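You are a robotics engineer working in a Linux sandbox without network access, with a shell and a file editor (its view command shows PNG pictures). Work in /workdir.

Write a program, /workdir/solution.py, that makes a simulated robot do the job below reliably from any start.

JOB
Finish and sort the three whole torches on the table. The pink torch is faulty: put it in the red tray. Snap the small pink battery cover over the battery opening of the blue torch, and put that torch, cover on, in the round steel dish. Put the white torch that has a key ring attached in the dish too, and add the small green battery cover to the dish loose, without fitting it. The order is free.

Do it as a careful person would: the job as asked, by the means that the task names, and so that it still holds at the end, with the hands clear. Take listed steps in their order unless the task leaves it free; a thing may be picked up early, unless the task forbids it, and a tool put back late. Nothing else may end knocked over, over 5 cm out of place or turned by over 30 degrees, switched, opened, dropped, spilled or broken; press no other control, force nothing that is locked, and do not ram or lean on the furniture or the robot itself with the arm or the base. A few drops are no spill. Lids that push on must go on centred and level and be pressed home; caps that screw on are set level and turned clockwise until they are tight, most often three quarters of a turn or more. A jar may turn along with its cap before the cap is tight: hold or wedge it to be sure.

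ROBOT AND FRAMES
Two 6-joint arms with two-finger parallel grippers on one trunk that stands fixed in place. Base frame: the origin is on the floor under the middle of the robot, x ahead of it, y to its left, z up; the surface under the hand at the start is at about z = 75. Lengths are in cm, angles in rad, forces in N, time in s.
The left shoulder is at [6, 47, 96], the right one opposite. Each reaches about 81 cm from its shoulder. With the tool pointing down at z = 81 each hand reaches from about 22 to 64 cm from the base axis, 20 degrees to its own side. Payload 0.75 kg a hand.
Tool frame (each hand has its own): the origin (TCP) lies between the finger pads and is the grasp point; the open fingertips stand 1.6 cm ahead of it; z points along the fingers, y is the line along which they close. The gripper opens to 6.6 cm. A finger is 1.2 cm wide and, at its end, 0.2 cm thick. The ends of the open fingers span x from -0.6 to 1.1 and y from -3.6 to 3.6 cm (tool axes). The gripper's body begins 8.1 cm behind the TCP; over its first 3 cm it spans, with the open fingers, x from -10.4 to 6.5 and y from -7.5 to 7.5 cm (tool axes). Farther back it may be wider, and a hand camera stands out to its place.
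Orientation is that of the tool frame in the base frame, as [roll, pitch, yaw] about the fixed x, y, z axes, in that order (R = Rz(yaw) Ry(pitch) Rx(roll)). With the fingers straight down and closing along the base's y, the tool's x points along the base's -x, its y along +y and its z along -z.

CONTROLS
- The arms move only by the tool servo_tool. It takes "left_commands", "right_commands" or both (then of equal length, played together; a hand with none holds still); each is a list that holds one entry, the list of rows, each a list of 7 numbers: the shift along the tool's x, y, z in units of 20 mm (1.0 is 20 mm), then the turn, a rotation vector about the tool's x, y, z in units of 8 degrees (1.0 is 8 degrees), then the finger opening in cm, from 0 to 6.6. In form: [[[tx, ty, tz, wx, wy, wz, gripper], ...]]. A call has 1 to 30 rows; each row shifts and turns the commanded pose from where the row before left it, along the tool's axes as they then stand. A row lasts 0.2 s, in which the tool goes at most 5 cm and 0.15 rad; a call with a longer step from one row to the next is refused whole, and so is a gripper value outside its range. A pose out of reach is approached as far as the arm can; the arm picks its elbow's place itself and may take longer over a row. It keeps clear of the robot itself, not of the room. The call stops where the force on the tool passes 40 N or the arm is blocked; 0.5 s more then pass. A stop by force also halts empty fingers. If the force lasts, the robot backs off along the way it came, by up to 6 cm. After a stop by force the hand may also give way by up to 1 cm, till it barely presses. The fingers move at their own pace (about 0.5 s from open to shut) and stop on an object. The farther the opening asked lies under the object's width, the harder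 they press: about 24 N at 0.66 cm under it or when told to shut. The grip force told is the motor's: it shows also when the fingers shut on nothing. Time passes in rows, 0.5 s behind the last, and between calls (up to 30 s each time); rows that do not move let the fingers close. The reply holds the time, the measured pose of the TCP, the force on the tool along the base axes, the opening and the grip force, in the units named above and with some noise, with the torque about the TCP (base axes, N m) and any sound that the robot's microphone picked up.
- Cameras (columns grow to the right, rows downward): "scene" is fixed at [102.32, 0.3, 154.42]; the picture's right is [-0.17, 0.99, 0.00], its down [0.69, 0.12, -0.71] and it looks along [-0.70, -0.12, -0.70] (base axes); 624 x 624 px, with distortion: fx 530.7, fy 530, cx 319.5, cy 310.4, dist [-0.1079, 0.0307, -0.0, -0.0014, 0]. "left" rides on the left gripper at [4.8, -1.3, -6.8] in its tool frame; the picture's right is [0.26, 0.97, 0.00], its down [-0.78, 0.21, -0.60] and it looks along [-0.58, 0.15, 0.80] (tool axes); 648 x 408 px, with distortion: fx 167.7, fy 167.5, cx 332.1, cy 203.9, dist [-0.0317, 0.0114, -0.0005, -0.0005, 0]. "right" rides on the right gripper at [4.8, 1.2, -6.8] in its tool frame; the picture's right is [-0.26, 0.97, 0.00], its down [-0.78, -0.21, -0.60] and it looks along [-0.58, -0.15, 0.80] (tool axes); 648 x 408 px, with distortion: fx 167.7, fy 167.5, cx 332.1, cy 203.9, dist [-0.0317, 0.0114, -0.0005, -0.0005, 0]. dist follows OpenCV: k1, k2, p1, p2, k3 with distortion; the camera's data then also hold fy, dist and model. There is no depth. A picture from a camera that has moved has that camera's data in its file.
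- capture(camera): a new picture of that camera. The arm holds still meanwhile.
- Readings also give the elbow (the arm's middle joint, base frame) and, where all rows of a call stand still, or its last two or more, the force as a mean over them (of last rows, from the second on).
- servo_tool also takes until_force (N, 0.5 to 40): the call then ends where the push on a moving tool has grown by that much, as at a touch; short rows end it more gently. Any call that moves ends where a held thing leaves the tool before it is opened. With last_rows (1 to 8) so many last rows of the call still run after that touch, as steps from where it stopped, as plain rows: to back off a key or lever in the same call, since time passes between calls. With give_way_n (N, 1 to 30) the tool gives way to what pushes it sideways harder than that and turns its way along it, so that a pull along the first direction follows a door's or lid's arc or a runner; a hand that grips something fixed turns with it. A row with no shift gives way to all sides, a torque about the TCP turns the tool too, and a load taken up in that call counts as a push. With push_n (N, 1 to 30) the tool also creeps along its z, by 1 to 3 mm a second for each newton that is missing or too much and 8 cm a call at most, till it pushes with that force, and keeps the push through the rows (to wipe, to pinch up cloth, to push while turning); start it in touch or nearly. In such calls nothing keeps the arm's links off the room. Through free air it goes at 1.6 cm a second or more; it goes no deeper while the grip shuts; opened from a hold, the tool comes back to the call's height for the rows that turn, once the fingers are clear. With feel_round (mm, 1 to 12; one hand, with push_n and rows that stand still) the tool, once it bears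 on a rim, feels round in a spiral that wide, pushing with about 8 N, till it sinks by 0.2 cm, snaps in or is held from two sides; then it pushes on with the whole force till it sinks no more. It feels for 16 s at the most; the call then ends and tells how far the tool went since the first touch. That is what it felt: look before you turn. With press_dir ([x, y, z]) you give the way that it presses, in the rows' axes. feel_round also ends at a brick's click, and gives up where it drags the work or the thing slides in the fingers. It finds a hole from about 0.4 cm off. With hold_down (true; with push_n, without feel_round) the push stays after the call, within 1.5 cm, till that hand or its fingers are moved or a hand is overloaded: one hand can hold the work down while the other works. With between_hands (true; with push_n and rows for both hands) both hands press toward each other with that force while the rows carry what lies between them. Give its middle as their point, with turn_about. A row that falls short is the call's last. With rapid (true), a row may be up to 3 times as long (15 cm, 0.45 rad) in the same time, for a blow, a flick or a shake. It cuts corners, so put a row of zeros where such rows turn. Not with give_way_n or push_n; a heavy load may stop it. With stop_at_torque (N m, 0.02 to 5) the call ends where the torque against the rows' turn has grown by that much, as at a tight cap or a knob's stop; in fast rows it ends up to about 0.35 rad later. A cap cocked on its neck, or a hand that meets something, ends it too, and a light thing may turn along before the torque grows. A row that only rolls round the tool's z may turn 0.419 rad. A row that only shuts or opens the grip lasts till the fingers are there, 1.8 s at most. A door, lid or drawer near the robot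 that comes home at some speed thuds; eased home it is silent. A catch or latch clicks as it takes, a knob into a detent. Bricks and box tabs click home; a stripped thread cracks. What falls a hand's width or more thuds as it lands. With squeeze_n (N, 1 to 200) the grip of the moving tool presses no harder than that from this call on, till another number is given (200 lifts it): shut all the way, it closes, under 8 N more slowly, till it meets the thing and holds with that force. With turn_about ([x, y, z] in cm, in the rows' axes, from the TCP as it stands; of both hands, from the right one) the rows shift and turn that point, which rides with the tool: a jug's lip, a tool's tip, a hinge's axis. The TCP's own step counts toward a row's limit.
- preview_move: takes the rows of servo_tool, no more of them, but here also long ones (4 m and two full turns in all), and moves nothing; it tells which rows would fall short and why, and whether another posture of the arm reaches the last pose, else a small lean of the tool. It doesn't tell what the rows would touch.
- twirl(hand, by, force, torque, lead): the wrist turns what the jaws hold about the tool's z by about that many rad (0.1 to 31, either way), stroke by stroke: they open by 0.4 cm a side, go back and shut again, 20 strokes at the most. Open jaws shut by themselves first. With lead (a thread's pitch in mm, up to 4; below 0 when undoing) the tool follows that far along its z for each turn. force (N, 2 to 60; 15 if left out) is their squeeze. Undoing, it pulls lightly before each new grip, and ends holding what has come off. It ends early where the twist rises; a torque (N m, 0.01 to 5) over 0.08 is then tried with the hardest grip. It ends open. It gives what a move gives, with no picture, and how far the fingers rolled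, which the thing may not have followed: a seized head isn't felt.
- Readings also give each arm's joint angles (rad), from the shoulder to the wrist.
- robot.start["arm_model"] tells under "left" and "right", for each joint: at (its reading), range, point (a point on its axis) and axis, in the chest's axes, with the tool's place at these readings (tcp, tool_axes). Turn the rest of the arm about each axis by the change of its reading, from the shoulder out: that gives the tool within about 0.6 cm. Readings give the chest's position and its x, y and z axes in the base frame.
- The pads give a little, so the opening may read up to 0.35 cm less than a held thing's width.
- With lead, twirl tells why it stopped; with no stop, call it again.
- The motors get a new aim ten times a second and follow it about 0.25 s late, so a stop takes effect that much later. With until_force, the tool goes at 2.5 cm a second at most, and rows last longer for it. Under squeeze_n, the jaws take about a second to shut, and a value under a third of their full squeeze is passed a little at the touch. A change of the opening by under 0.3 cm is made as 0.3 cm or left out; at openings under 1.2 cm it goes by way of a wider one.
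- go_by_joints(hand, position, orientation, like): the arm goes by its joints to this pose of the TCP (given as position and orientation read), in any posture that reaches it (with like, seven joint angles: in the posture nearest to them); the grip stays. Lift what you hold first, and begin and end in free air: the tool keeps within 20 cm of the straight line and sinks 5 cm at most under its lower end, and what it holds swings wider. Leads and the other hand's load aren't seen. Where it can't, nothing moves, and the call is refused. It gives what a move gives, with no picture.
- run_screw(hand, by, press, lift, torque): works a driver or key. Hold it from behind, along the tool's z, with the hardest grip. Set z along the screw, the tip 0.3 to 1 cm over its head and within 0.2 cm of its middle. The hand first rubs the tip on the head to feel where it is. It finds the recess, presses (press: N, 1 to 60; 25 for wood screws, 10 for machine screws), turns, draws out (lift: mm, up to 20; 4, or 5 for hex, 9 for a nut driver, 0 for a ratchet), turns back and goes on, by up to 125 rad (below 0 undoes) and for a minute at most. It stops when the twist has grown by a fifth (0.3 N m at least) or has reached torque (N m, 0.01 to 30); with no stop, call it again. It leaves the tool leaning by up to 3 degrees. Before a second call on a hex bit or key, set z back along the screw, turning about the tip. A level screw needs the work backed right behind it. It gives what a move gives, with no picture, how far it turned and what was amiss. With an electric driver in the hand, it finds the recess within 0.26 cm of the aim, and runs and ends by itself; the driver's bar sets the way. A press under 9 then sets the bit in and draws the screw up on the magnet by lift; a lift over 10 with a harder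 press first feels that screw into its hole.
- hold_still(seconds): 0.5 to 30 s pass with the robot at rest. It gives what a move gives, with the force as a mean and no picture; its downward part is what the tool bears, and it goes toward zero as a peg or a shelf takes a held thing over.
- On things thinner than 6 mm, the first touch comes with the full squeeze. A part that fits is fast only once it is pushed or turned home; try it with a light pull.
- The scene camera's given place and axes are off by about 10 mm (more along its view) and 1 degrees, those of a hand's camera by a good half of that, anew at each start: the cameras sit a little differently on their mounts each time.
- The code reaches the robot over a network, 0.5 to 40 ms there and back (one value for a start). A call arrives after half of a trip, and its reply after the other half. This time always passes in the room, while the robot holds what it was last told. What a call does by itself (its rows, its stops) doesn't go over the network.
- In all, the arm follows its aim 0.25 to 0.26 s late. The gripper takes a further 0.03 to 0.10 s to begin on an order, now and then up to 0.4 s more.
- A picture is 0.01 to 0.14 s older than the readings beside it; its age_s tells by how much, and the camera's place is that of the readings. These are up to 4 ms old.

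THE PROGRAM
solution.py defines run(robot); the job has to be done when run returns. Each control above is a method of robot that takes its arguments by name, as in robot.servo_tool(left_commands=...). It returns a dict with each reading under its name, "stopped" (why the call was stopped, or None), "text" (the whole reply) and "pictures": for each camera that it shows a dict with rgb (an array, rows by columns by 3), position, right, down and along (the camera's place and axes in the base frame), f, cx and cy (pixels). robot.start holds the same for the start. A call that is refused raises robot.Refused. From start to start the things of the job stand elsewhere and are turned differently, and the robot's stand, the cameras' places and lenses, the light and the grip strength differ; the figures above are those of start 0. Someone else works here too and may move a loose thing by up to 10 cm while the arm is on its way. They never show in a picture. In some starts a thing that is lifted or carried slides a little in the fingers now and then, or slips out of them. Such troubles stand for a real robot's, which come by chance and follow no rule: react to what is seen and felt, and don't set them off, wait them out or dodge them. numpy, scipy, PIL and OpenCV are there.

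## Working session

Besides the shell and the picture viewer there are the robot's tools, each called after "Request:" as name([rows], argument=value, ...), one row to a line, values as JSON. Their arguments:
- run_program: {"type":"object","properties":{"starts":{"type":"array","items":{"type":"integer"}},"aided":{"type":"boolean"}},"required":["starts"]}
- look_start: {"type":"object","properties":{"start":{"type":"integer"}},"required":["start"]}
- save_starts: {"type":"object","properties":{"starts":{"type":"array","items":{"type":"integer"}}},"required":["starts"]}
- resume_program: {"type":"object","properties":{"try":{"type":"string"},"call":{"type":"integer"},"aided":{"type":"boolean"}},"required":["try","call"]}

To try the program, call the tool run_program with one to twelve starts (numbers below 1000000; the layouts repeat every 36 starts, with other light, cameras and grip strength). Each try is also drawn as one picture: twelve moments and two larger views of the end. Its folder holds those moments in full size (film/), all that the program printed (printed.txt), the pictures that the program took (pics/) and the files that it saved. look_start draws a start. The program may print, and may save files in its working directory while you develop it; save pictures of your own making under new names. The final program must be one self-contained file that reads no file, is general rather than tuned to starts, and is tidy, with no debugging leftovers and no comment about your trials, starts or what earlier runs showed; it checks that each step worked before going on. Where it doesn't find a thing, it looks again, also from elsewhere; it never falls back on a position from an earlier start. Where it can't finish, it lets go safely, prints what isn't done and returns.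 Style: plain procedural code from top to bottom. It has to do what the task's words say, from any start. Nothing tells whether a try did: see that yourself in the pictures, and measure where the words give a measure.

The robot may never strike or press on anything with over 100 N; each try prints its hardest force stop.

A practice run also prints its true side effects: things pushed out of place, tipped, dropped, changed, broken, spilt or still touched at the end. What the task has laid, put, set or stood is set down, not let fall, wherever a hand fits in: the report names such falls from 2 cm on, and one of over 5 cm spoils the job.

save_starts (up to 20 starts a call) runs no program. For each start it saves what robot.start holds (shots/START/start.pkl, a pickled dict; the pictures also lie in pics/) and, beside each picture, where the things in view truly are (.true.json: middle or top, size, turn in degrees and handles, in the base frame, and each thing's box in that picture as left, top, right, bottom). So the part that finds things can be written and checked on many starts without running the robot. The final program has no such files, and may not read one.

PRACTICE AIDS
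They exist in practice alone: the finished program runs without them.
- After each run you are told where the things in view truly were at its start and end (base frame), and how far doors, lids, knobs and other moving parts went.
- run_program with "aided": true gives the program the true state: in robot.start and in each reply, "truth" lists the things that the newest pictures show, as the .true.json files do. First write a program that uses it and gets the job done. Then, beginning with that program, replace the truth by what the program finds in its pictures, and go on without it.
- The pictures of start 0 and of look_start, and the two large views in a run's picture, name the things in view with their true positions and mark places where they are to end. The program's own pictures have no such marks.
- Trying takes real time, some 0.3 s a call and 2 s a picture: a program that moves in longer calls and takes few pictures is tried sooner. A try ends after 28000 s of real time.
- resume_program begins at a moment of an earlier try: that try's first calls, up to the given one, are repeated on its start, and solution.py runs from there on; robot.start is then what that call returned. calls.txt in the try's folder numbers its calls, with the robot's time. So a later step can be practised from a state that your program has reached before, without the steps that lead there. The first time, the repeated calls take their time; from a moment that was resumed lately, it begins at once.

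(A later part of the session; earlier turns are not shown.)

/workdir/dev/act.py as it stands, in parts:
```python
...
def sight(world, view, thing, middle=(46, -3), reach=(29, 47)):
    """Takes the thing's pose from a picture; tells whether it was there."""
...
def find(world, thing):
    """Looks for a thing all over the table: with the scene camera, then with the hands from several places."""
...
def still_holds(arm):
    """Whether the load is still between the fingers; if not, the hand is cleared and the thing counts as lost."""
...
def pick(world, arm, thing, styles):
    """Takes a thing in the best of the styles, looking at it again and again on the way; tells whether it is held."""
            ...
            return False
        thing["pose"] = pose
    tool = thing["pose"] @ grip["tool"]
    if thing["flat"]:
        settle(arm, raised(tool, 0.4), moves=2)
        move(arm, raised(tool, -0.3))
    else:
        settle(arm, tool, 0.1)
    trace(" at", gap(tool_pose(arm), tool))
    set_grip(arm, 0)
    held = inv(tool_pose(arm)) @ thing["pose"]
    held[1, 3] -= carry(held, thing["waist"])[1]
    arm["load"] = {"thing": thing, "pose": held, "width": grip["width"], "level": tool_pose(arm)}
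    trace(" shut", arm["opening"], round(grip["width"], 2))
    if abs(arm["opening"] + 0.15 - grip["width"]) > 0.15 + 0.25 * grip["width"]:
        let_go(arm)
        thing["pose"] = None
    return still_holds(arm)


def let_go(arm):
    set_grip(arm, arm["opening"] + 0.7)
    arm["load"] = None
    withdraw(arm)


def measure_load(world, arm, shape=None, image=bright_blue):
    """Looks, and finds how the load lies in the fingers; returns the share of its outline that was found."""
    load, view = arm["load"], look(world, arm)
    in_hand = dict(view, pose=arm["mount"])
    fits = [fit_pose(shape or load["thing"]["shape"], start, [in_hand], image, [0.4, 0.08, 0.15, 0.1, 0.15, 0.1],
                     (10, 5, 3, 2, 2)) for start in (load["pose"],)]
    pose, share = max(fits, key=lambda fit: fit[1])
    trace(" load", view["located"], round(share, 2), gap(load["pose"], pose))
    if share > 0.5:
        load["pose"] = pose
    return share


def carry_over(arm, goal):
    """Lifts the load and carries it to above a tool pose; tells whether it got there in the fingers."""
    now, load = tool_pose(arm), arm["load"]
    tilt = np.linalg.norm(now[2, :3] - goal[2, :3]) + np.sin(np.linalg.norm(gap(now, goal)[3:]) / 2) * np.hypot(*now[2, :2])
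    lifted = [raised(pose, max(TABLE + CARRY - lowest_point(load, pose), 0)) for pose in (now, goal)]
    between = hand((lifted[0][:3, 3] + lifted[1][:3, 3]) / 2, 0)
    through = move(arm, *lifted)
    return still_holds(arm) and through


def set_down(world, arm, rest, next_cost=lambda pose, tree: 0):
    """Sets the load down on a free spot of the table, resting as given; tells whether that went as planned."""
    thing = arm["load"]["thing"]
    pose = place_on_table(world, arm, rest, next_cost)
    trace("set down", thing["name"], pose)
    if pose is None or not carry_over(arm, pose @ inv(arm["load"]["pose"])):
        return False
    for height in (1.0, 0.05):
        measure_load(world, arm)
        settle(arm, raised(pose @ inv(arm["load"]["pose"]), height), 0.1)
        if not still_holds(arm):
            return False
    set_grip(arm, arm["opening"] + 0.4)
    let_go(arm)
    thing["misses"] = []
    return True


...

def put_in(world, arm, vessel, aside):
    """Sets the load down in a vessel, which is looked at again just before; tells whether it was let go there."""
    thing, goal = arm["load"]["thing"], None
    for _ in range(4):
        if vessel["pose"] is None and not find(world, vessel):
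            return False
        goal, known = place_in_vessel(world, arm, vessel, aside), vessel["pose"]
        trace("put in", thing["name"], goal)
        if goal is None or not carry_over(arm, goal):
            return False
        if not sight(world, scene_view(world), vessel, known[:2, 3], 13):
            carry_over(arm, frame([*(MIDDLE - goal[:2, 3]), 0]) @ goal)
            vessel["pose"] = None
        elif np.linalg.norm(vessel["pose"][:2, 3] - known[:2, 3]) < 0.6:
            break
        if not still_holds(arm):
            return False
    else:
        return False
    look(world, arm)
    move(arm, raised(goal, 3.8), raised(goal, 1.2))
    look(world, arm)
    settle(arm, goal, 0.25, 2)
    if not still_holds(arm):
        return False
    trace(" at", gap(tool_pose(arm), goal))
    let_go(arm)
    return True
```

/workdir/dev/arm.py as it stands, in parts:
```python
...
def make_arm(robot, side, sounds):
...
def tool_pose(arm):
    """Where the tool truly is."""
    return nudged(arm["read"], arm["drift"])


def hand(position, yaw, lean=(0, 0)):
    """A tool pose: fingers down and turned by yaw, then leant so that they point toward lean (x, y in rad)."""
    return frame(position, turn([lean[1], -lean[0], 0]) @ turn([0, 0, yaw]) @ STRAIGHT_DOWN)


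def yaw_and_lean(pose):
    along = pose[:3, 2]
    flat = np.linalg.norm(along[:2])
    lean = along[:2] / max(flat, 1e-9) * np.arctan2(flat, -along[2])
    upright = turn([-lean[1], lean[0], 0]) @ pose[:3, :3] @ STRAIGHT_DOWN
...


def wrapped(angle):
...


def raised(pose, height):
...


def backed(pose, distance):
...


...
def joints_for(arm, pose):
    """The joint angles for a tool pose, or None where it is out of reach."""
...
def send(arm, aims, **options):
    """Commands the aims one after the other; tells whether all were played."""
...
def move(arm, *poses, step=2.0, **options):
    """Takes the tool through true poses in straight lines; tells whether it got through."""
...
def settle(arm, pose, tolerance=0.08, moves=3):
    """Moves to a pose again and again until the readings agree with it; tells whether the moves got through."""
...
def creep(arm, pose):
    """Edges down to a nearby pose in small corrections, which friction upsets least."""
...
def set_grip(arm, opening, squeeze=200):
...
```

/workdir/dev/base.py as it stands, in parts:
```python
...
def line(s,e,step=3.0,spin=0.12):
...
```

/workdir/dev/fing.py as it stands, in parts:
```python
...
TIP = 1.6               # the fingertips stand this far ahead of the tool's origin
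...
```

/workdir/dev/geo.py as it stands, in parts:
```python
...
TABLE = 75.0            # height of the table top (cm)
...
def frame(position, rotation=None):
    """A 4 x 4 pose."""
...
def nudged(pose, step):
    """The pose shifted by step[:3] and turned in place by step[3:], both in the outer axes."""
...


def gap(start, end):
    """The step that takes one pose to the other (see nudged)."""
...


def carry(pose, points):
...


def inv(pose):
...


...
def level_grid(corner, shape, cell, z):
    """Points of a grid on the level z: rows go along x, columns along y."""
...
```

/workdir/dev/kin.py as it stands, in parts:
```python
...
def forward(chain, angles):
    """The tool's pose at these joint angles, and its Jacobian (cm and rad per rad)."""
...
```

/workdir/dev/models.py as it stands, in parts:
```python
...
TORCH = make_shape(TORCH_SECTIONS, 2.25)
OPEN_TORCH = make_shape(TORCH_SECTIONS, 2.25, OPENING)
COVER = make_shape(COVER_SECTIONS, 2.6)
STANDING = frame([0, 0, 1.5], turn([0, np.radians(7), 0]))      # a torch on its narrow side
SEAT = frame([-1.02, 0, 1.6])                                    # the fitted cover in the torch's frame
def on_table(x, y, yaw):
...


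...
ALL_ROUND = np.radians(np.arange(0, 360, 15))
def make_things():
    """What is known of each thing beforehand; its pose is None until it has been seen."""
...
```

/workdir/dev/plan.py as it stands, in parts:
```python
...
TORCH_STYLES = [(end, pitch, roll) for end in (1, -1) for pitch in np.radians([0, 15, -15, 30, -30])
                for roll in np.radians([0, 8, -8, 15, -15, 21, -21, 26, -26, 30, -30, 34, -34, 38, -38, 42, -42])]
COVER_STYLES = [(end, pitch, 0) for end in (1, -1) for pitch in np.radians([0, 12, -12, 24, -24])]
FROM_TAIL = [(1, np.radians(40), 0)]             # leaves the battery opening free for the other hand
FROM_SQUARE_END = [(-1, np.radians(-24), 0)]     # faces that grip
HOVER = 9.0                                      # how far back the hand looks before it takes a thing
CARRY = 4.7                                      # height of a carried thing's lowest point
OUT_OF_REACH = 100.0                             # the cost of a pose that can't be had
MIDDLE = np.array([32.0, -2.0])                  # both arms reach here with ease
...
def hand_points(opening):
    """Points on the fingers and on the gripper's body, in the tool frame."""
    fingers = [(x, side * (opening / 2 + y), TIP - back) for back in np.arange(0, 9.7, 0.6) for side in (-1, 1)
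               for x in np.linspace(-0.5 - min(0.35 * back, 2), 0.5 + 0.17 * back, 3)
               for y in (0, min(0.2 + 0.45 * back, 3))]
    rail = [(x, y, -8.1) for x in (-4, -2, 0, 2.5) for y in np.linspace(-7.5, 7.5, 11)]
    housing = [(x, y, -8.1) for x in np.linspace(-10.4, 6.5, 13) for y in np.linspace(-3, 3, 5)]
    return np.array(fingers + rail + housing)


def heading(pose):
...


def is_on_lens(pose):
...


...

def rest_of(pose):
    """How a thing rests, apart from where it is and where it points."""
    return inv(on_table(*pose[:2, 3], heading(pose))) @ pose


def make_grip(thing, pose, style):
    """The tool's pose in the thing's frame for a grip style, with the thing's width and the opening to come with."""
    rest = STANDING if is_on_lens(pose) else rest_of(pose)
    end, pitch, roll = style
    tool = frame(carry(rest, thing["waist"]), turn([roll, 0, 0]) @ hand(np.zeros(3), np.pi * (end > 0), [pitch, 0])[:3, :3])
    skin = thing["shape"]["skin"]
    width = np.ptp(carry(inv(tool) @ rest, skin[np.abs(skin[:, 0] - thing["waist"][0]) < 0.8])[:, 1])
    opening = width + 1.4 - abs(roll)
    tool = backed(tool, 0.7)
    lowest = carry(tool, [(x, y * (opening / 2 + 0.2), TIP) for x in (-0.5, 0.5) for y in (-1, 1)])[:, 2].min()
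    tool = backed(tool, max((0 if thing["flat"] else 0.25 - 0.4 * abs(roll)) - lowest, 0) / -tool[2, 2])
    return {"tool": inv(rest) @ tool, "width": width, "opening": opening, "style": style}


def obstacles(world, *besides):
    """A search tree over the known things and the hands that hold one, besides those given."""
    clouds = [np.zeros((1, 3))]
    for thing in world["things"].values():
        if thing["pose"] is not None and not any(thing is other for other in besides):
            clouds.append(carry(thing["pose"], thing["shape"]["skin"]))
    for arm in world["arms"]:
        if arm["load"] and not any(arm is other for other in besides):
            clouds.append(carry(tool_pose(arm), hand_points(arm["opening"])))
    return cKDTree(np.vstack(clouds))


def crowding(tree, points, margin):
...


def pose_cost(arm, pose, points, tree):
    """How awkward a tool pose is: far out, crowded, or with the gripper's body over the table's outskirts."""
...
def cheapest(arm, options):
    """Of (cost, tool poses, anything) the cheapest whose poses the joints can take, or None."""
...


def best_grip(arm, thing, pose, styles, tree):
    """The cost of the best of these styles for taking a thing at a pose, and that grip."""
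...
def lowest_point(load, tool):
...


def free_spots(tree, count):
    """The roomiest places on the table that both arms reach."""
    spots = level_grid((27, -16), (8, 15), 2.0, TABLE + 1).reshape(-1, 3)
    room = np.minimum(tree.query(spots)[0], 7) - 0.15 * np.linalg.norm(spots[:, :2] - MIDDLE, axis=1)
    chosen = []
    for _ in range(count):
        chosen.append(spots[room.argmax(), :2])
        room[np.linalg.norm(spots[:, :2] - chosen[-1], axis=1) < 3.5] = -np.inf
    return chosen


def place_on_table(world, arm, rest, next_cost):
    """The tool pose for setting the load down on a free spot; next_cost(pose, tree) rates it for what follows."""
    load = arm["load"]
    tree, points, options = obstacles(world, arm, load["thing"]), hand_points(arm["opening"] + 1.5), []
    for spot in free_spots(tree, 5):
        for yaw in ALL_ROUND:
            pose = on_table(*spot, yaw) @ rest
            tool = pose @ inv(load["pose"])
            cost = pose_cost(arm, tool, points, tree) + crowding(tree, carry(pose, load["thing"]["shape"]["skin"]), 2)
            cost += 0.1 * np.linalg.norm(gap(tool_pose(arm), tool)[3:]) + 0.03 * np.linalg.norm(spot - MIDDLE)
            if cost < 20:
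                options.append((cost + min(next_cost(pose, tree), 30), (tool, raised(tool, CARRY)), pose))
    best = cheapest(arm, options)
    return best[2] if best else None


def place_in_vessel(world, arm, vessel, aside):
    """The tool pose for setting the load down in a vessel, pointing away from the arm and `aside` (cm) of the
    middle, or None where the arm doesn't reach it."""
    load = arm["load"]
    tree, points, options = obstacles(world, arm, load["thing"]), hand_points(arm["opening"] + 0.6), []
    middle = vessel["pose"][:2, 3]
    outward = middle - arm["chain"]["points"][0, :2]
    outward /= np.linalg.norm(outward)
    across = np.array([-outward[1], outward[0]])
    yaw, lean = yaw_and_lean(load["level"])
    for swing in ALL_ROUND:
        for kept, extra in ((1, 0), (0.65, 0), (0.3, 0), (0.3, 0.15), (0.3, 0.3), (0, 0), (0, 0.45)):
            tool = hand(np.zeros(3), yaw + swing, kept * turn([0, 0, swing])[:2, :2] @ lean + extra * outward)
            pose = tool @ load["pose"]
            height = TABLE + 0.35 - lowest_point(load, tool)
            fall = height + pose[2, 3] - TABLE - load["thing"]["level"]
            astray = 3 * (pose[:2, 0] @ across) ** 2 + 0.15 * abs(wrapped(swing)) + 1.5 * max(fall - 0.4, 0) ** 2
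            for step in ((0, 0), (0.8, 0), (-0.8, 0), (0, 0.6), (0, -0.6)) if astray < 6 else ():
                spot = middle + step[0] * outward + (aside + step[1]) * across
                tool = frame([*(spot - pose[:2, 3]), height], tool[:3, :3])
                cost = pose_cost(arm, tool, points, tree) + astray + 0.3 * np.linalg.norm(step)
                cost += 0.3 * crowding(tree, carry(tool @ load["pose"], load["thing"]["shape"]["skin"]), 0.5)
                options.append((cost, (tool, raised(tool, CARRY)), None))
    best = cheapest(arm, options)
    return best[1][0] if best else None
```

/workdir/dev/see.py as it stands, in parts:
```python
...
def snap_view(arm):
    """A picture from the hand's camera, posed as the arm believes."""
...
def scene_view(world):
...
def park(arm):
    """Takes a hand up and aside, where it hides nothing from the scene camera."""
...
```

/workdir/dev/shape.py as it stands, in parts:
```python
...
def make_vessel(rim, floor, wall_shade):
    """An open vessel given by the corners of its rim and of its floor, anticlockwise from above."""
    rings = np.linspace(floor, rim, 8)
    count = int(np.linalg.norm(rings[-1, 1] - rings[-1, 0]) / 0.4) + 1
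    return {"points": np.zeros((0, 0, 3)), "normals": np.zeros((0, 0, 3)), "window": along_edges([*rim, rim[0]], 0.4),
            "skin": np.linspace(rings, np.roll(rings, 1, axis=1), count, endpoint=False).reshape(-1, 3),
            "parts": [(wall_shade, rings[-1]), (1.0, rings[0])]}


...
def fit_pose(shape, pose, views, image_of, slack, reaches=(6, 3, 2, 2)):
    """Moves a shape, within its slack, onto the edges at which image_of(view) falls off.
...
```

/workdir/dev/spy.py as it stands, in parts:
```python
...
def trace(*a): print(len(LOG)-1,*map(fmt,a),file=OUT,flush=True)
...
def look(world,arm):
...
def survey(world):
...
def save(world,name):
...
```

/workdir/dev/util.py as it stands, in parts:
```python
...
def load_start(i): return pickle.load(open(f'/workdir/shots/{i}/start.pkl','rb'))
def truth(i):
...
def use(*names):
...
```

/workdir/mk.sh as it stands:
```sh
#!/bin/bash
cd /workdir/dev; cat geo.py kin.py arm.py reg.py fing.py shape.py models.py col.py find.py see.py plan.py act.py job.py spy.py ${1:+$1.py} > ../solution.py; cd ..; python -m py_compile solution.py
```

View /workdir/tmp/m.png

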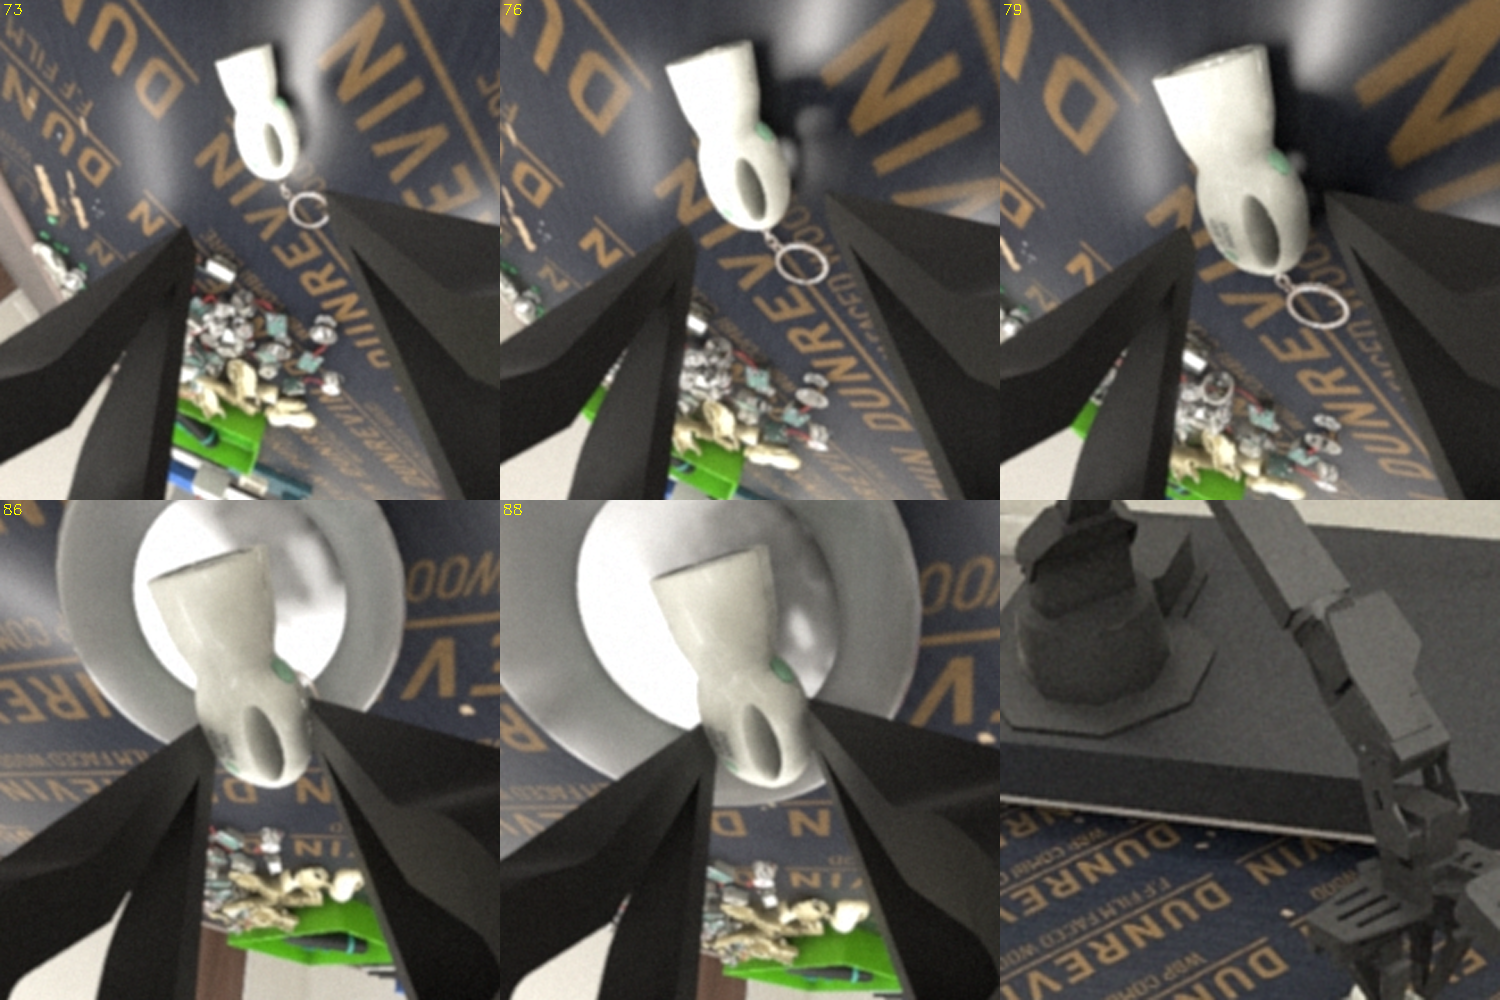

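```bash
cd /workdir; python - <<'EOF'
p='dev/plan.py'; s=open(p).read()
a=s.index('def free_spots'); b=s.index('def place_in_vessel')
s=s[:a]+'''def table_places(world, thing, rest, yaws=ALL_ROUND[::2], rate=lambda pose, tree: 0):
    """Poses for a thing on free spots that both arms reach, each with its cost; rate adds that of what follows."""
    tree, places = obstacles(world, thing), []
    for spot in level_grid((28, -16), (7, 15), 2.0, TABLE).reshape(-1, 3):
        room = tree.query(spot + [0, 0, 2])[0]
        for yaw in yaws if room > 0.5 * thing["length"] + 1.2 else ():
            pose = on_table(*spot[:2], yaw) @ rest
            places.append((0.04 * np.linalg.norm(spot[:2] - MIDDLE) + 0.2 * max(7 - room, 0) + rate(pose, tree), pose))
    return sorted((place for place in places if place[0] < OUT_OF_REACH), key=lambda place: place[0])


def place_on_table(world, arm, places):
    """The one of these places at which the arm best sets its load down, or None."""
    load = arm["load"]
    tree, points, options = obstacles(world, load["thing"]), hand_points(arm["opening"] + 1), []
    for cost, pose in places[:400]:
        tool = pose @ inv(load["pose"])
        cost += pose_cost(arm, tool, points, tree) + 0.1 * np.linalg.norm(gap(tool_pose(arm), tool)[3:])
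        options.append((cost, (tool, raised(tool, CARRY)), pose))
    best = cheapest(arm, options)
    return best[2] if best else None


'''+s[b:]
s=s.replace('''def obstacles(world, *besides):
    """A search tree over the known things and the hands that hold one, besides those given."""
    clouds = [np.zeros((1, 3))]
    for thing in world["things"].values():
        if thing["pose"] is not None and not any(thing is other for other in besides):
            clouds.append(carry(thing["pose"], thing["shape"]["skin"]))
    for arm in world["arms"]:
        if arm["load"] and not any(arm is other for other in besides):
            clouds.append(carry(tool_pose(arm), hand_points(arm["opening"])))
''','''def obstacles(world, besides):
    """A search tree over the known things and the hands that hold one, apart from one thing."""
    clouds = [np.zeros((1, 3))]
    for thing in world["things"].values():
        if thing["pose"] is not None and thing is not besides:
            clouds.append(carry(thing["pose"], thing["shape"]["skin"]))
    for arm in world["arms"]:
        if arm["load"] and arm["load"]["thing"] is not besides:
            clouds.append(carry(tool_pose(arm), hand_points(arm["opening"])))
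''')
s=s.replace('obstacles(world, arm, load["thing"])','obstacles(world, load["thing"])')
s=s.replace('''def rest_of(pose):
    """How a thing rests, apart from where it is and where it points."""
    return inv(on_table(*pose[:2, 3], heading(pose))) @ pose
''','''def rest_of(thing, pose):
    """The way of resting that comes nearest to a pose; for a torch on its lens, standing."""
    return STANDING if is_on_lens(pose) else max(thing["rests"], key=lambda rest: rest[2, :3] @ pose[2, :3])
''')
s=s.replace('rest = STANDING if is_on_lens(pose) else rest_of(pose)','rest = rest_of(thing, pose)')
s=s.replace('''"opening": opening, "style": style}''','''"opening": opening, "rest": rest, "style": style}''')
open(p,'w').write(s)

p='dev/act.py'; s=open(p).read()
s=s.replace('''    held = inv(tool_pose(arm)) @ thing["pose"]
    held[1, 3] -= carry(held, thing["waist"])[1]
    arm["load"] = {"thing": thing, "pose": held, "width": grip["width"], "level": tool_pose(arm)}
    trace(" shut", arm["opening"], round(grip["width"], 2))
    if abs(arm["opening"] + 0.15 - grip["width"]) > 0.15 + 0.25 * grip["width"]:
        let_go(arm)
        thing["pose"] = None
    return still_holds(arm)
''','''    return take_hold(arm, thing, grip)


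def take_hold(arm, thing, grip):
    """Shuts the fingers, which squares the thing up between them; tells whether they stand as wide as it is."""
    slip = gap(inv(grip["tool"]), inv(tool_pose(arm)) @ thing["pose"]) * [1, 0, 1, 0, 1, 0]
    set_grip(arm, 0)
    arm["load"] = dict(grip, thing=thing, pose=nudged(inv(grip["tool"]), slip))
    trace(" shut", arm["opening"], round(grip["width"], 2), slip)
    if abs(arm["opening"] + 0.15 - grip["width"]) > 0.15 + 0.25 * grip["width"]:
        let_go(arm)
        thing["pose"] = None
    return still_holds(arm)
''').replace('''    trace(" at", gap(tool_pose(arm), tool))
    set_grip(arm, 0)
''','''    trace(" at", gap(tool_pose(arm), tool))
''')
a=s.index('def measure_load'); b=s.index('def put_in')
s=s[:a]+'''def measure_load(world, arm, shape=None, image=bright_blue):
    """Looks, and finds how the load has slid and pivoted between the pads; returns the share of its outline found."""
    load, view = arm["load"], look(world, arm)
    pivot = 0.02 if load["thing"]["flat"] else 0.15
    pose, share = fit_pose(shape or load["thing"]["shape"], load["pose"], [dict(view, pose=arm["mount"])], image,
                           [0.4, 0.03, 0.15, 0.002, pivot, 0.004], (10, 5, 3, 2, 2))
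    trace(" load", view["located"], round(share, 2), gap(inv(load["tool"]), pose))
    if share > 0.5:
        load["pose"] = pose
    return share


def carry_over(arm, goal):
    """Lifts the load and carries it to above a tool pose; tells whether it got there in the fingers."""
    lifted = [raised(pose, max(TABLE + CARRY - lowest_point(arm["load"], pose), 0)) for pose in (tool_pose(arm), goal)]
    through = move(arm, *lifted)
    return still_holds(arm) and through


def lower_onto(world, arm, pose, shape=None):
    """Carries the load to a pose on the table and keeps hold of it; tells whether it got there."""
    if pose is None or not carry_over(arm, pose @ inv(arm["load"]["pose"])):
        return False
    for height in (1.0, 0.05):
        measure_load(world, arm, shape)
        settle(arm, raised(pose @ inv(arm["load"]["pose"]), height), 0.1)
        if not still_holds(arm):
            return False
    return True


def set_down(world, arm, places):
    """Sets the load down at the best of some places, or else right below; tells whether that went as planned."""
    load = arm["load"]
    pose = place_on_table(world, arm, places)
    trace("set down", load["thing"]["name"], pose)
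    planned = lower_onto(world, arm, pose)
    if arm["load"]:
        if not planned:
            move(arm, raised(tool_pose(arm), TABLE + 0.3 - lowest_point(load, tool_pose(arm))))
            load["thing"]["pose"] = None
        set_grip(arm, arm["opening"] + 0.4)
        let_go(arm)
    load["thing"]["misses"] = []
    return planned


def put_back(world, arm):
    """Frees a hand."""
    if still_holds(arm):
        set_down(world, arm, table_places(world, arm["load"]["thing"], arm["load"]["rest"]))


def easiest_arm(world, thing, arms, styles):
    """The cost of taking a thing where it is, and the arm that does it best."""
    tree = obstacles(world, thing)
    return min(((best_grip(arm, thing, thing["pose"], styles, tree)[0], arm) for arm in arms), key=lambda pair: pair[0])


def bring_in_reach(world, thing, arms, styles, places):
    """Sees to it that one of these arms can take a thing in one of these styles: where that is awkward, it is
    first moved to the best of places(). Returns that arm, or None."""
    any_style = COVER_STYLES if thing["flat"] else TORCH_STYLES
    for moved in range(3):
        if thing["pose"] is None and not find(world, thing):
            return None
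        cost, arm = easiest_arm(world, thing, arms, styles)
        helping_cost, helper = easiest_arm(world, thing, world["arms"], any_style)
        trace("reach", thing["name"], round(cost, 1), round(helping_cost, 1))
        if cost < min(helping_cost + 4 * (moved + 1), OUT_OF_REACH):
            return arm
        if not (pick(world, helper, thing, any_style) and set_down(world, helper, places())):
            return None
    return None


'''+s[b:]
open(p,'w').write(s)
p='dev/plan.py'; s=open(p).read()
s=s.replace('''yaw, lean = yaw_and_lean(load["level"])''','''yaw, lean = yaw_and_lean(load["rest"] @ load["tool"])''')
s=s.replace('''0.15 * abs(wrapped(swing))''','''0.15 * abs(wrapped(yaw + swing - yaw_and_lean(tool_pose(arm))[0]))''')
open(p,'w').write(s)
EOF
cat > dev/job.py <<'EOF'


# ---------------------------------------------------------------- fitting the cover
# The right hand (the holder) keeps the torch standing on the table and watches; the left one (the placer)
# lays the cover on the opening, lets go of it and presses it home with its shut fingertips.

def cover_is_on(world):
    """The cover snaps as it goes home and pops as it comes off."""
    sounds = [word for line in world["sounds"] for word in line.replace(",", " ").split() if word in ("snap", "pop")]
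    return sounds[-1:] == ["snap"]


def work_places(world):
    """Poses in which the torch can stand while one hand holds it and the other fetches and presses the cover."""
    placer, holder = world["arms"]
    torch, cover = world["things"]["blue torch"], world["things"]["pink cover"]
    holding, placing = make_grip(torch, STANDING, FROM_TAIL[0]), make_grip(cover, cover["pose"], FROM_SQUARE_END[0])
    holder_points, placer_points = hand_points(holding["opening"]), hand_points(placing["opening"])
    fetching = cKDTree(np.vstack([carry(backed(cover["pose"] @ placing["tool"], back), placer_points)
                                  for back in (0, HOVER)]))

    def rate(pose, tree):
        held, pressed = pose @ holding["tool"], frame([-1, 0, -2.5]) @ pose @ SEAT @ placing["tool"]
        body = np.vstack([carry(pose, TORCH["skin"]), carry(held, holder_points)])
        return (pose_cost(holder, held, holder_points, tree) + pose_cost(placer, pressed, placer_points, tree)
                + 0.5 * crowding(tree, body, 2.0) + crowding(fetching, body, 4.0) + abs(heading(pose) - np.pi / 2)
                + 0.2 * max(pose[1, 3] + 5 - cover["pose"][1, 3], 0))

    return [(cost, pose) for cost, pose in table_places(world, torch, STANDING, np.radians([60, 75, 90, 105]), rate)[:40]
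            if joints_for(holder, pose @ holding["tool"]) is not None
            and joints_for(placer, pose @ SEAT @ placing["tool"]) is not None]


def brace_torch(world, holder):
    """Takes the blue torch by its tail and presses it lightly onto the table at a good place to work."""
    torch = world["things"]["blue torch"]
    if not (bring_in_reach(world, torch, [holder], FROM_TAIL, lambda: work_places(world))
            and pick(world, holder, torch, FROM_TAIL)):
        return False
    places = work_places(world)
    trace("work", places[0][0], places[0][1])
    if not any(cost < places[0][0] + 1.5 and np.abs(gap(pose, torch["pose"]) * [1, 1, 1, 8, 8, 8]).max() < 0.8
               for cost, pose in places):
        if not lower_onto(world, holder, place_on_table(world, holder, places), OPEN_TORCH):
            return False
    move(holder, raised(tool_pose(holder), -0.4))
    send(holder, [raised(holder["aim"], -0.4)] * 2)
    return measure_load(world, holder, OPEN_TORCH) > 0.6 and still_holds(holder)


def cover_on_torch(holder, guess):
    """The cover's pose in the torch's frame as the holder's camera sees it, or None."""
    view = snap_view(holder)
    view["pose"] = inv(holder["load"]["pose"]) @ holder["mount"]
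    pose, share = fit_pose(COVER, guess, [view], pinkness, [0.4, 0.4, 0.005, 0.002, 0.002, 0.08], (8, 4, 2, 2))
    trace(" cover", round(share, 2), gap(SEAT, guess), gap(SEAT, pose))
    return pose if share > 0.3 else None


def lay_cover(world, holder, placer):
    """Lowers the held cover onto the opening and lets go of it there; returns its pose on the torch, or None."""
    torch, aim = holder["load"]["thing"]["pose"], SEAT
    for height in (1.2, 0.6, 0.25, 0.15, 0.15, 0.15):
        goal = torch @ frame([0, 0, height]) @ aim @ inv(placer["load"]["pose"])
        if height > 1:
            settle(placer, goal, 0.1, 2)
            measure_load(world, placer, image=pinkness)
        else:
            creep(placer, goal)
        if not (still_holds(placer) and still_holds(holder)):
            return None
        believed = inv(torch) @ tool_pose(placer) @ placer["load"]["pose"]
        seen = cover_on_torch(holder, believed)
        if seen is None:
            return None
        placer["drift"][:3] += torch[:3, :3] @ (seen[:3, 3] - believed[:3, 3])
        if height < 0.3 and np.linalg.norm(gap(aim, seen)[:2]) < 0.1:
            break
    send(placer, [raised(placer["aim"], -0.15), raised(placer["aim"], -0.3)])
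    set_grip(placer, placer["opening"] + 0.6)
    placer["load"] = None
    move(placer, raised(tool_pose(placer), 1.2))
    return cover_on_torch(holder, frame(seen[:3, 3] * [1, 1, 0] + SEAT[:3, 3] * [0, 0, 1]))


def press_cover(world, holder, placer, seen):
    """Presses the loose cover home with the shut fingertips."""
    torch, facing = holder["load"]["thing"]["pose"], tool_pose(placer)[:3, :3]
    touching = frame(carry(torch @ seen, [0, 0, 0.38]) - facing @ [-0.5, 0, TIP], facing)
    set_grip(placer, 0)
    settle(placer, raised(touching, 0.5))
    creep(placer, raised(touching, 0.1))
    jacobian = forward(placer["chain"], placer["joints"])[1]
    down = jacobian @ (jacobian[2] / [1, 1, 1, 0.3, 0.3, 0.3])
    down /= -down[2]
    for _ in range(10):
        through = send(placer, [nudged(placer["aim"], down * depth) for depth in (0.15, 0.3, 0.45)])
        seen = cover_on_torch(holder, seen)
        trace(" press", placer["force"], placer["read"][:3, 3], holder["read"][:3, 3])
        if cover_is_on(world) or not through or seen is None or placer["force"][2] > 27:
            break
    move(placer, raised(tool_pose(placer), 1.5))


def fit_cover(world):
    """One try at snapping the pink cover on. If it works, the holder is left with the torch in its fingers."""
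    placer, holder = world["arms"]
    torch, cover = world["things"]["blue torch"], world["things"]["pink cover"]
    if (bring_in_reach(world, cover, [placer], FROM_SQUARE_END,
                       lambda: table_places(world, cover, np.eye(4), np.radians([90])))
            and brace_torch(world, holder) and pick(world, placer, cover, FROM_SQUARE_END)
            and carry_over(placer, torch["pose"] @ frame([4, 0, 1.8]) @ SEAT @ inv(placer["load"]["pose"]))):
        measure_load(world, placer, image=pinkness)
        save(world, "ahead")  # trace
        seen = lay_cover(world, holder, placer)
        if seen is not None:
            press_cover(world, holder, placer, seen)
        cover["pose"] = None
    put_back(world, placer)
    park(placer)
    if not cover_is_on(world):
        raise Done  # trace


# ---------------------------------------------------------------- the job

def deliver(world, thing, vessel, aside):
    """One try at bringing a thing into a vessel."""
    if vessel["pose"] is None and not find(world, vessel):
        return False
    arm = next((arm for arm in world["arms"] if arm["load"]), None)
    if arm is None:
        distances = [np.linalg.norm(vessel["pose"][:2, 3] - arm["chain"]["points"][0, :2]) for arm in world["arms"]]
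        arms = [arm for arm, distance in zip(world["arms"], distances) if distance <= max(min(distances), 56)]
        styles = COVER_STYLES if thing["flat"] else TORCH_STYLES
        arm = bring_in_reach(world, thing, arms, styles, lambda: table_places(world, thing, rest_of(thing, thing["pose"])))
        if arm is None or not pick(world, arm, thing, styles):
            return False
    if put_in(world, arm, vessel, aside):
        return True
    put_back(world, arm)
    return False


def run(robot):
    sounds = []
    world = {"robot": robot, "sounds": sounds, "things": make_things(),
             "arms": [make_arm(robot, side, sounds) for side in ("left", "right")]}
    survey(world)
    things, view = world["things"], scene_view(world)
    for thing in things.values():
        sight(world, view, thing)
        trace(thing["name"], thing["pose"])
    for name, vessel, aside in (("pink torch", "tray", 0), ("green cover", "dish", 0), ("white torch", "dish", 1.8),
                                ("blue torch", "dish", -2.0)):
        for _ in range(4):
            if name == "blue torch" and not cover_is_on(world):
                fit_cover(world)
            if (name != "blue torch" or cover_is_on(world)) and deliver(world, things[name], things[vessel], aside):
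                break
    for arm in world["arms"]:
        put_back(world, arm)
        park(arm)
EOF
./mk.sh; cat > tmp/p2.py <<'EOF'
import sys; sys.path.insert(0,'dev')
from util import *
use('geo','kin','arm','reg','fing','shape','models','col','find','see','plan','act','job')
N={'pink torch':'pink','blue torch':'blue','white torch':'white','pink cover':'pc','green cover':'gc','dish':'dish','tray':'tray'}
for i in range(36):
    class R: start=load_start(i)
    w={'arms':[make_arm(R,s,[]) for s in('left','right')],'things':make_things()}; T=truth(i); o=''; t0=time.time()
    for n in('blue torch','pink cover','dish','tray'):
        t=T[N[n]]; th=w['things'][n]; th['pose']=on_table(*t['centre'][:2],np.radians(t['yaw']))@th['rests'][0]
    P=work_places(w)
    print(i,len(P),[(round(c,1),*p[:2,3],round(np.degrees(heading(p)))) for c,p in P[:1]],'pc',T['pc']['centre'][:2],'dish',T['dish']['centre'][:2],'tray',T['tray']['centre'][:2],'%.1f'%(time.time()-t0))
EOF
python tmp/p2.py | sed 's/np.float64//g'
```

```text
0 26 [((1.2), (30.0), (-2.0), 90)] pc [35.0, 10.0] dish [41.7, -13.1] tray [25.6, 23.2] 0.3
1 39 [((1.1), (32.0), (-8.0), 90)] pc [35.0, 0.0] dish [44.5, -27.9] tray [36.6, 19.6] 0.3
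2 40 [((1.1), (32.0), (-2.0), 90)] pc [35.0, 10.0] dish [49.8, -17.5] tray [33.0, 27.9] 0.4
3 40 [((1.1), (32.0), (-2.0), 90)] pc [40.0, 5.0] dish [50.3, -14.0] tray [38.5, 29.1] 0.4
4 40 [((1.1), (32.0), (-2.0), 90)] pc [35.0, 10.0] dish [49.4, -12.9] tray [31.9, 35.6] 0.4
5 32 [((1.3), (40.0), (-6.0), 90)] pc [30.0, 0.0] dish [39.9, -19.5] tray [31.3, 23.2] 0.3
6 39 [((1.1), (32.0), (-8.0), 90)] pc [35.0, 0.0] dish [50.5, -24.6] tray [39.8, 24.6] 0.4
7 32 [((1.2), (38.0), (-2.0), 90)] pc [30.0, 5.0] dish [37.9, -17.0] tray [26.3, 26.4] 0.3
8 36 [((1.6), (30.0), (-12.0), 90)] pc [30.0, 5.0] dish [40.3, -9.6] tray [35.3, 32.2] 0.3
9 40 [((1.1), (32.0), (-4.0), 90)] pc [35.0, 5.0] dish [50.3, -19.1] tray [38.0, 25.3] 0.4
10 36 [((1.1), (30.0), (-4.0), 90)] pc [35.0, 10.0] dish [44.2, -8.5] tray [28.2, 13.0] 0.3
11 40 [((1.1), (32.0), (-2.0), 90)] pc [40.0, 5.0] dish [49.1, -26.0] tray [42.3, 31.0] 0.3
12 40 [((1.1), (32.0), (-2.0), 90)] pc [40.0, 5.0] dish [47.5, -19.2] tray [29.0, 20.5] 0.3
13 39 [((1.1), (32.0), (-8.0), 90)] pc [35.0, 0.0] dish [49.4, -14.9] tray [38.6, 27.9] 0.4
14 40 [((1.1), (32.0), (-4.0), 90)] pc [35.0, 5.0] dish [46.6, -21.7] tray [30.7, 27.3] 0.3
15 39 [((1.1), (32.0), (-8.0), 90)] pc [35.0, 0.0] dish [43.8, -28.6] tray [31.5, 18.7] 0.3
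16 40 [((1.1), (32.0), (-2.0), 90)] pc [35.0, 10.0] dish [49.9, -19.4] tray [28.9, 29.7] 0.4
17 40 [((1.1), (32.0), (-2.0), 90)] pc [40.0, 5.0] dish [53.7, -17.4] tray [41.2, 33.2] 0.4
18 40 [((1.1), (32.0), (-4.0), 90)] pc [30.0, 5.0] dish [46.3, -21.2] tray [33.2, 16.8] 0.3
19 40 [((1.1), (32.0), (-2.0), 90)] pc [40.0, 15.0] dish [48.4, 0.2] tray [32.2, 25.7] 0.3
20 39 [((1.1), (32.0), (-2.0), 90)] pc [35.0, 10.0] dish [45.6, -6.9] tray [36.9, 22.7] 0.3
21 40 [((1.1), (32.0), (-2.0), 90)] pc [35.0, 10.0] dish [51.1, -15.6] tray [37.0, 28.6] 0.4
22 39 [((1.1), (32.0), (-8.0), 90)] pc [35.0, 0.0] dish [47.0, -18.4] tray [40.7, 11.5] 0.3
23 40 [((1.1), (32.0), (-4.0), 90)] pc [35.0, 5.0] dish [44.9, -22.2] tray [35.0, 31.8] 0.3
24 38 [((1.2), (30.0), (-2.0), 90)] pc [30.0, 10.0] dish [40.3, -19.2] tray [26.9, 32.8] 0.3
25 40 [((1.1), (32.0), (-4.0), 90)] pc [30.0, 5.0] dish [45.7, -24.4] tray [35.4, 28.5] 0.3
26 40 [((1.1), (32.0), (-2.0), 90)] pc [40.0, 5.0] dish [53.2, -13.4] tray [36.5, 26.0] 0.4
27 40 [((1.1), (32.0), (-2.0), 90)] pc [40.0, 5.0] dish [54.8, -27.0] tray [38.2, 31.1] 0.4
28 39 [((1.1), (32.0), (-4.0), 90)] pc [35.0, 5.0] dish [46.7, -9.3] tray [31.6, 27.9] 0.4
29 40 [((1.1), (32.0), (-10.0), 90)] pc [30.0, 0.0] dish [47.7, -26.6] tray [31.4, 27.6] 0.4
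30 39 [((1.1), (32.0), (-2.0), 90)] pc [35.0, 10.0] dish [43.9, -17.5] tray [37.7, 38.4] 0.3
31 40 [((1.1), (32.0), (-10.0), 90)] pc [30.0, 0.0] dish [42.7, -30.3] tray [31.5, 15.3] 0.3
32 37 [((1.2), (30.0), (-10.0), 90)] pc [35.0, 0.0] dish [44.3, -20.6] tray [27.5, 3.7] 0.3
33 40 [((1.1), (32.0), (-4.0), 90)] pc [30.0, 5.0] dish [44.3, -20.2] tray [32.0, 24.4] 0.3
34 40 [((1.1), (32.0), (-6.0), 90)] pc [40.0, 5.0] dish [52.4, -18.2] tray [27.2, 15.0] 0.3
35 40 [((1.1), (32.0), (-2.0), 90)] pc [35.0, 10.0] dish [46.5, -21.5] tray [30.7, 25.7] 0.3
```

```bash
cd /workdir; python - <<'EOF'
p='dev/plan.py'; s=open(p).read()
s=s.replace('''def obstacles(world, besides):
    """A search tree over the known things and the hands that hold one, apart from one thing."""
    clouds = [np.zeros((1, 3))]
    for thing in world["things"].values():
        if thing["pose"] is not None and thing is not besides:
            clouds.append(carry(thing["pose"], thing["shape"]["skin"]))
''','''def is_within(thing, vessel):
    return (thing["pose"] is not None and vessel["pose"] is not None
            and np.linalg.norm(thing["pose"][:2, 3] - vessel["pose"][:2, 3]) < 5)


def obstacles(world, besides, target=None):
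    """A search tree over the known things and the hands that hold one, besides one thing.
    A vessel counts as filled to its rim unless it is the target or has that thing in it."""
    clouds = [np.zeros((1, 3))]
    for thing in world["things"].values():
        if thing["pose"] is not None and thing is not besides:
            clouds.append(carry(thing["pose"], thing["shape"]["skin"]))
            if "mouth" in thing["shape"] and thing is not target and not is_within(besides, thing):
                clouds.append(carry(thing["pose"], thing["shape"]["mouth"]))
''')
s=s.replace('''    tree, points, options = obstacles(world, load["thing"]), hand_points(arm["opening"] + 0.6), []''','''    tree, points, options = obstacles(world, load["thing"], vessel), hand_points(arm["opening"] + 0.6), []''')
s=s.replace('''    rail = [(x, y, -8.1) for x in (-4, -2, 0, 2.5) for y in np.linspace(-7.5, 7.5, 11)]
    housing = [(x, y, -8.1) for x in np.linspace(-10.4, 6.5, 13) for y in np.linspace(-3, 3, 5)]
''','''    rail = [(x, y, -8.1) for x in (-4, -2, 0, 2.5) for y in np.linspace(-7.5, 7.5, 11)]
    housing = [(x, y, -8.1) for x in np.linspace(-10.4, 6.5, 13) for y in np.linspace(-3, 3, 5)]
    housing += [(-10.4, y, z) for z in (-9.5, -11) for y in np.linspace(-3, 3, 5)]
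''')
open(p,'w').write(s)
p='dev/shape.py'; s=open(p).read()
s=s.replace('''    count = int(np.linalg.norm(rings[-1, 1] - rings[-1, 0]) / 0.4) + 1
''','''    count = int(np.linalg.norm(rings[-1, 1] - rings[-1, 0]) / 0.4) + 1
    skin = np.linspace(rings, np.roll(rings, 1, axis=1), count, endpoint=False)
''').replace('''            "skin": np.linspace(rings, np.roll(rings, 1, axis=1), count, endpoint=False).reshape(-1, 3),
''','''            "skin": skin.reshape(-1, 3), "mouth": np.vstack([skin[:, -1].reshape(-1, 3) * [part, part, 1]
                                                             for part in np.arange(0.1, 1, 0.15)]),
''')
open(p,'w').write(s)
EOF
./mk.sh; python tmp/p2.py | sed 's/np.float64//g' | cut -c1-50 | paste - - 
```

```text
0 24 [((1.2), (30.0), (-2.0), 90)] pc [35.0, 10.0]	1 38 [((1.1), (32.0), (-8.0), 90)] pc [35.0, 0.0] 
2 40 [((1.1), (32.0), (-2.0), 90)] pc [35.0, 10.0]	3 40 [((1.1), (32.0), (-2.0), 90)] pc [40.0, 5.0] 
4 40 [((1.1), (32.0), (-2.0), 90)] pc [35.0, 10.0]	5 24 [((1.5), (30.0), (-8.0), 90)] pc [30.0, 0.0] 
6 39 [((1.1), (32.0), (-8.0), 90)] pc [35.0, 0.0] 	7 22 [((1.5), (30.0), (-4.0), 75)] pc [30.0, 5.0] 
8 30 [((1.6), (30.0), (-12.0), 90)] pc [30.0, 5.0]	9 40 [((1.1), (32.0), (-4.0), 90)] pc [35.0, 5.0] 
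10 32 [((1.2), (30.0), (-8.0), 90)] pc [35.0, 10.0	11 40 [((1.1), (32.0), (-2.0), 90)] pc [40.0, 5.0]
12 40 [((1.1), (32.0), (-2.0), 90)] pc [40.0, 5.0]	13 39 [((1.1), (32.0), (-8.0), 90)] pc [35.0, 0.0]
14 40 [((1.1), (32.0), (-4.0), 90)] pc [35.0, 5.0]	15 38 [((1.1), (32.0), (-8.0), 90)] pc [35.0, 0.0]
16 40 [((1.1), (32.0), (-2.0), 90)] pc [35.0, 10.0	17 40 [((1.1), (32.0), (-2.0), 90)] pc [40.0, 5.0]
18 40 [((1.1), (32.0), (-4.0), 90)] pc [30.0, 5.0]	19 40 [((1.1), (32.0), (-2.0), 90)] pc [40.0, 15.0
20 39 [((1.1), (32.0), (-2.0), 90)] pc [35.0, 10.0	21 40 [((1.1), (32.0), (-2.0), 90)] pc [35.0, 10.0
22 39 [((1.1), (32.0), (-8.0), 90)] pc [35.0, 0.0]	23 38 [((1.1), (32.0), (-4.0), 90)] pc [35.0, 5.0]
24 31 [((1.2), (30.0), (0.0), 90)] pc [30.0, 10.0]	25 40 [((1.1), (32.0), (-4.0), 90)] pc [30.0, 5.0]
26 40 [((1.1), (32.0), (-2.0), 90)] pc [40.0, 5.0]	27 40 [((1.1), (32.0), (-2.0), 90)] pc [40.0, 5.0]
28 39 [((1.1), (32.0), (-4.0), 90)] pc [35.0, 5.0]	29 40 [((1.1), (32.0), (-10.0), 90)] pc [30.0, 0.0
30 39 [((1.1), (32.0), (-2.0), 90)] pc [35.0, 10.0	31 39 [((1.1), (32.0), (-10.0), 90)] pc [30.0, 0.0
32 33 [((1.8), (36.0), (-8.0), 75)] pc [35.0, 0.0]	33 38 [((1.1), (32.0), (-4.0), 90)] pc [30.0, 5.0]
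34 40 [((1.1), (32.0), (-6.0), 90)] pc [40.0, 5.0]	35 40 [((1.1), (32.0), (-2.0), 90)] pc [35.0, 10.0
```

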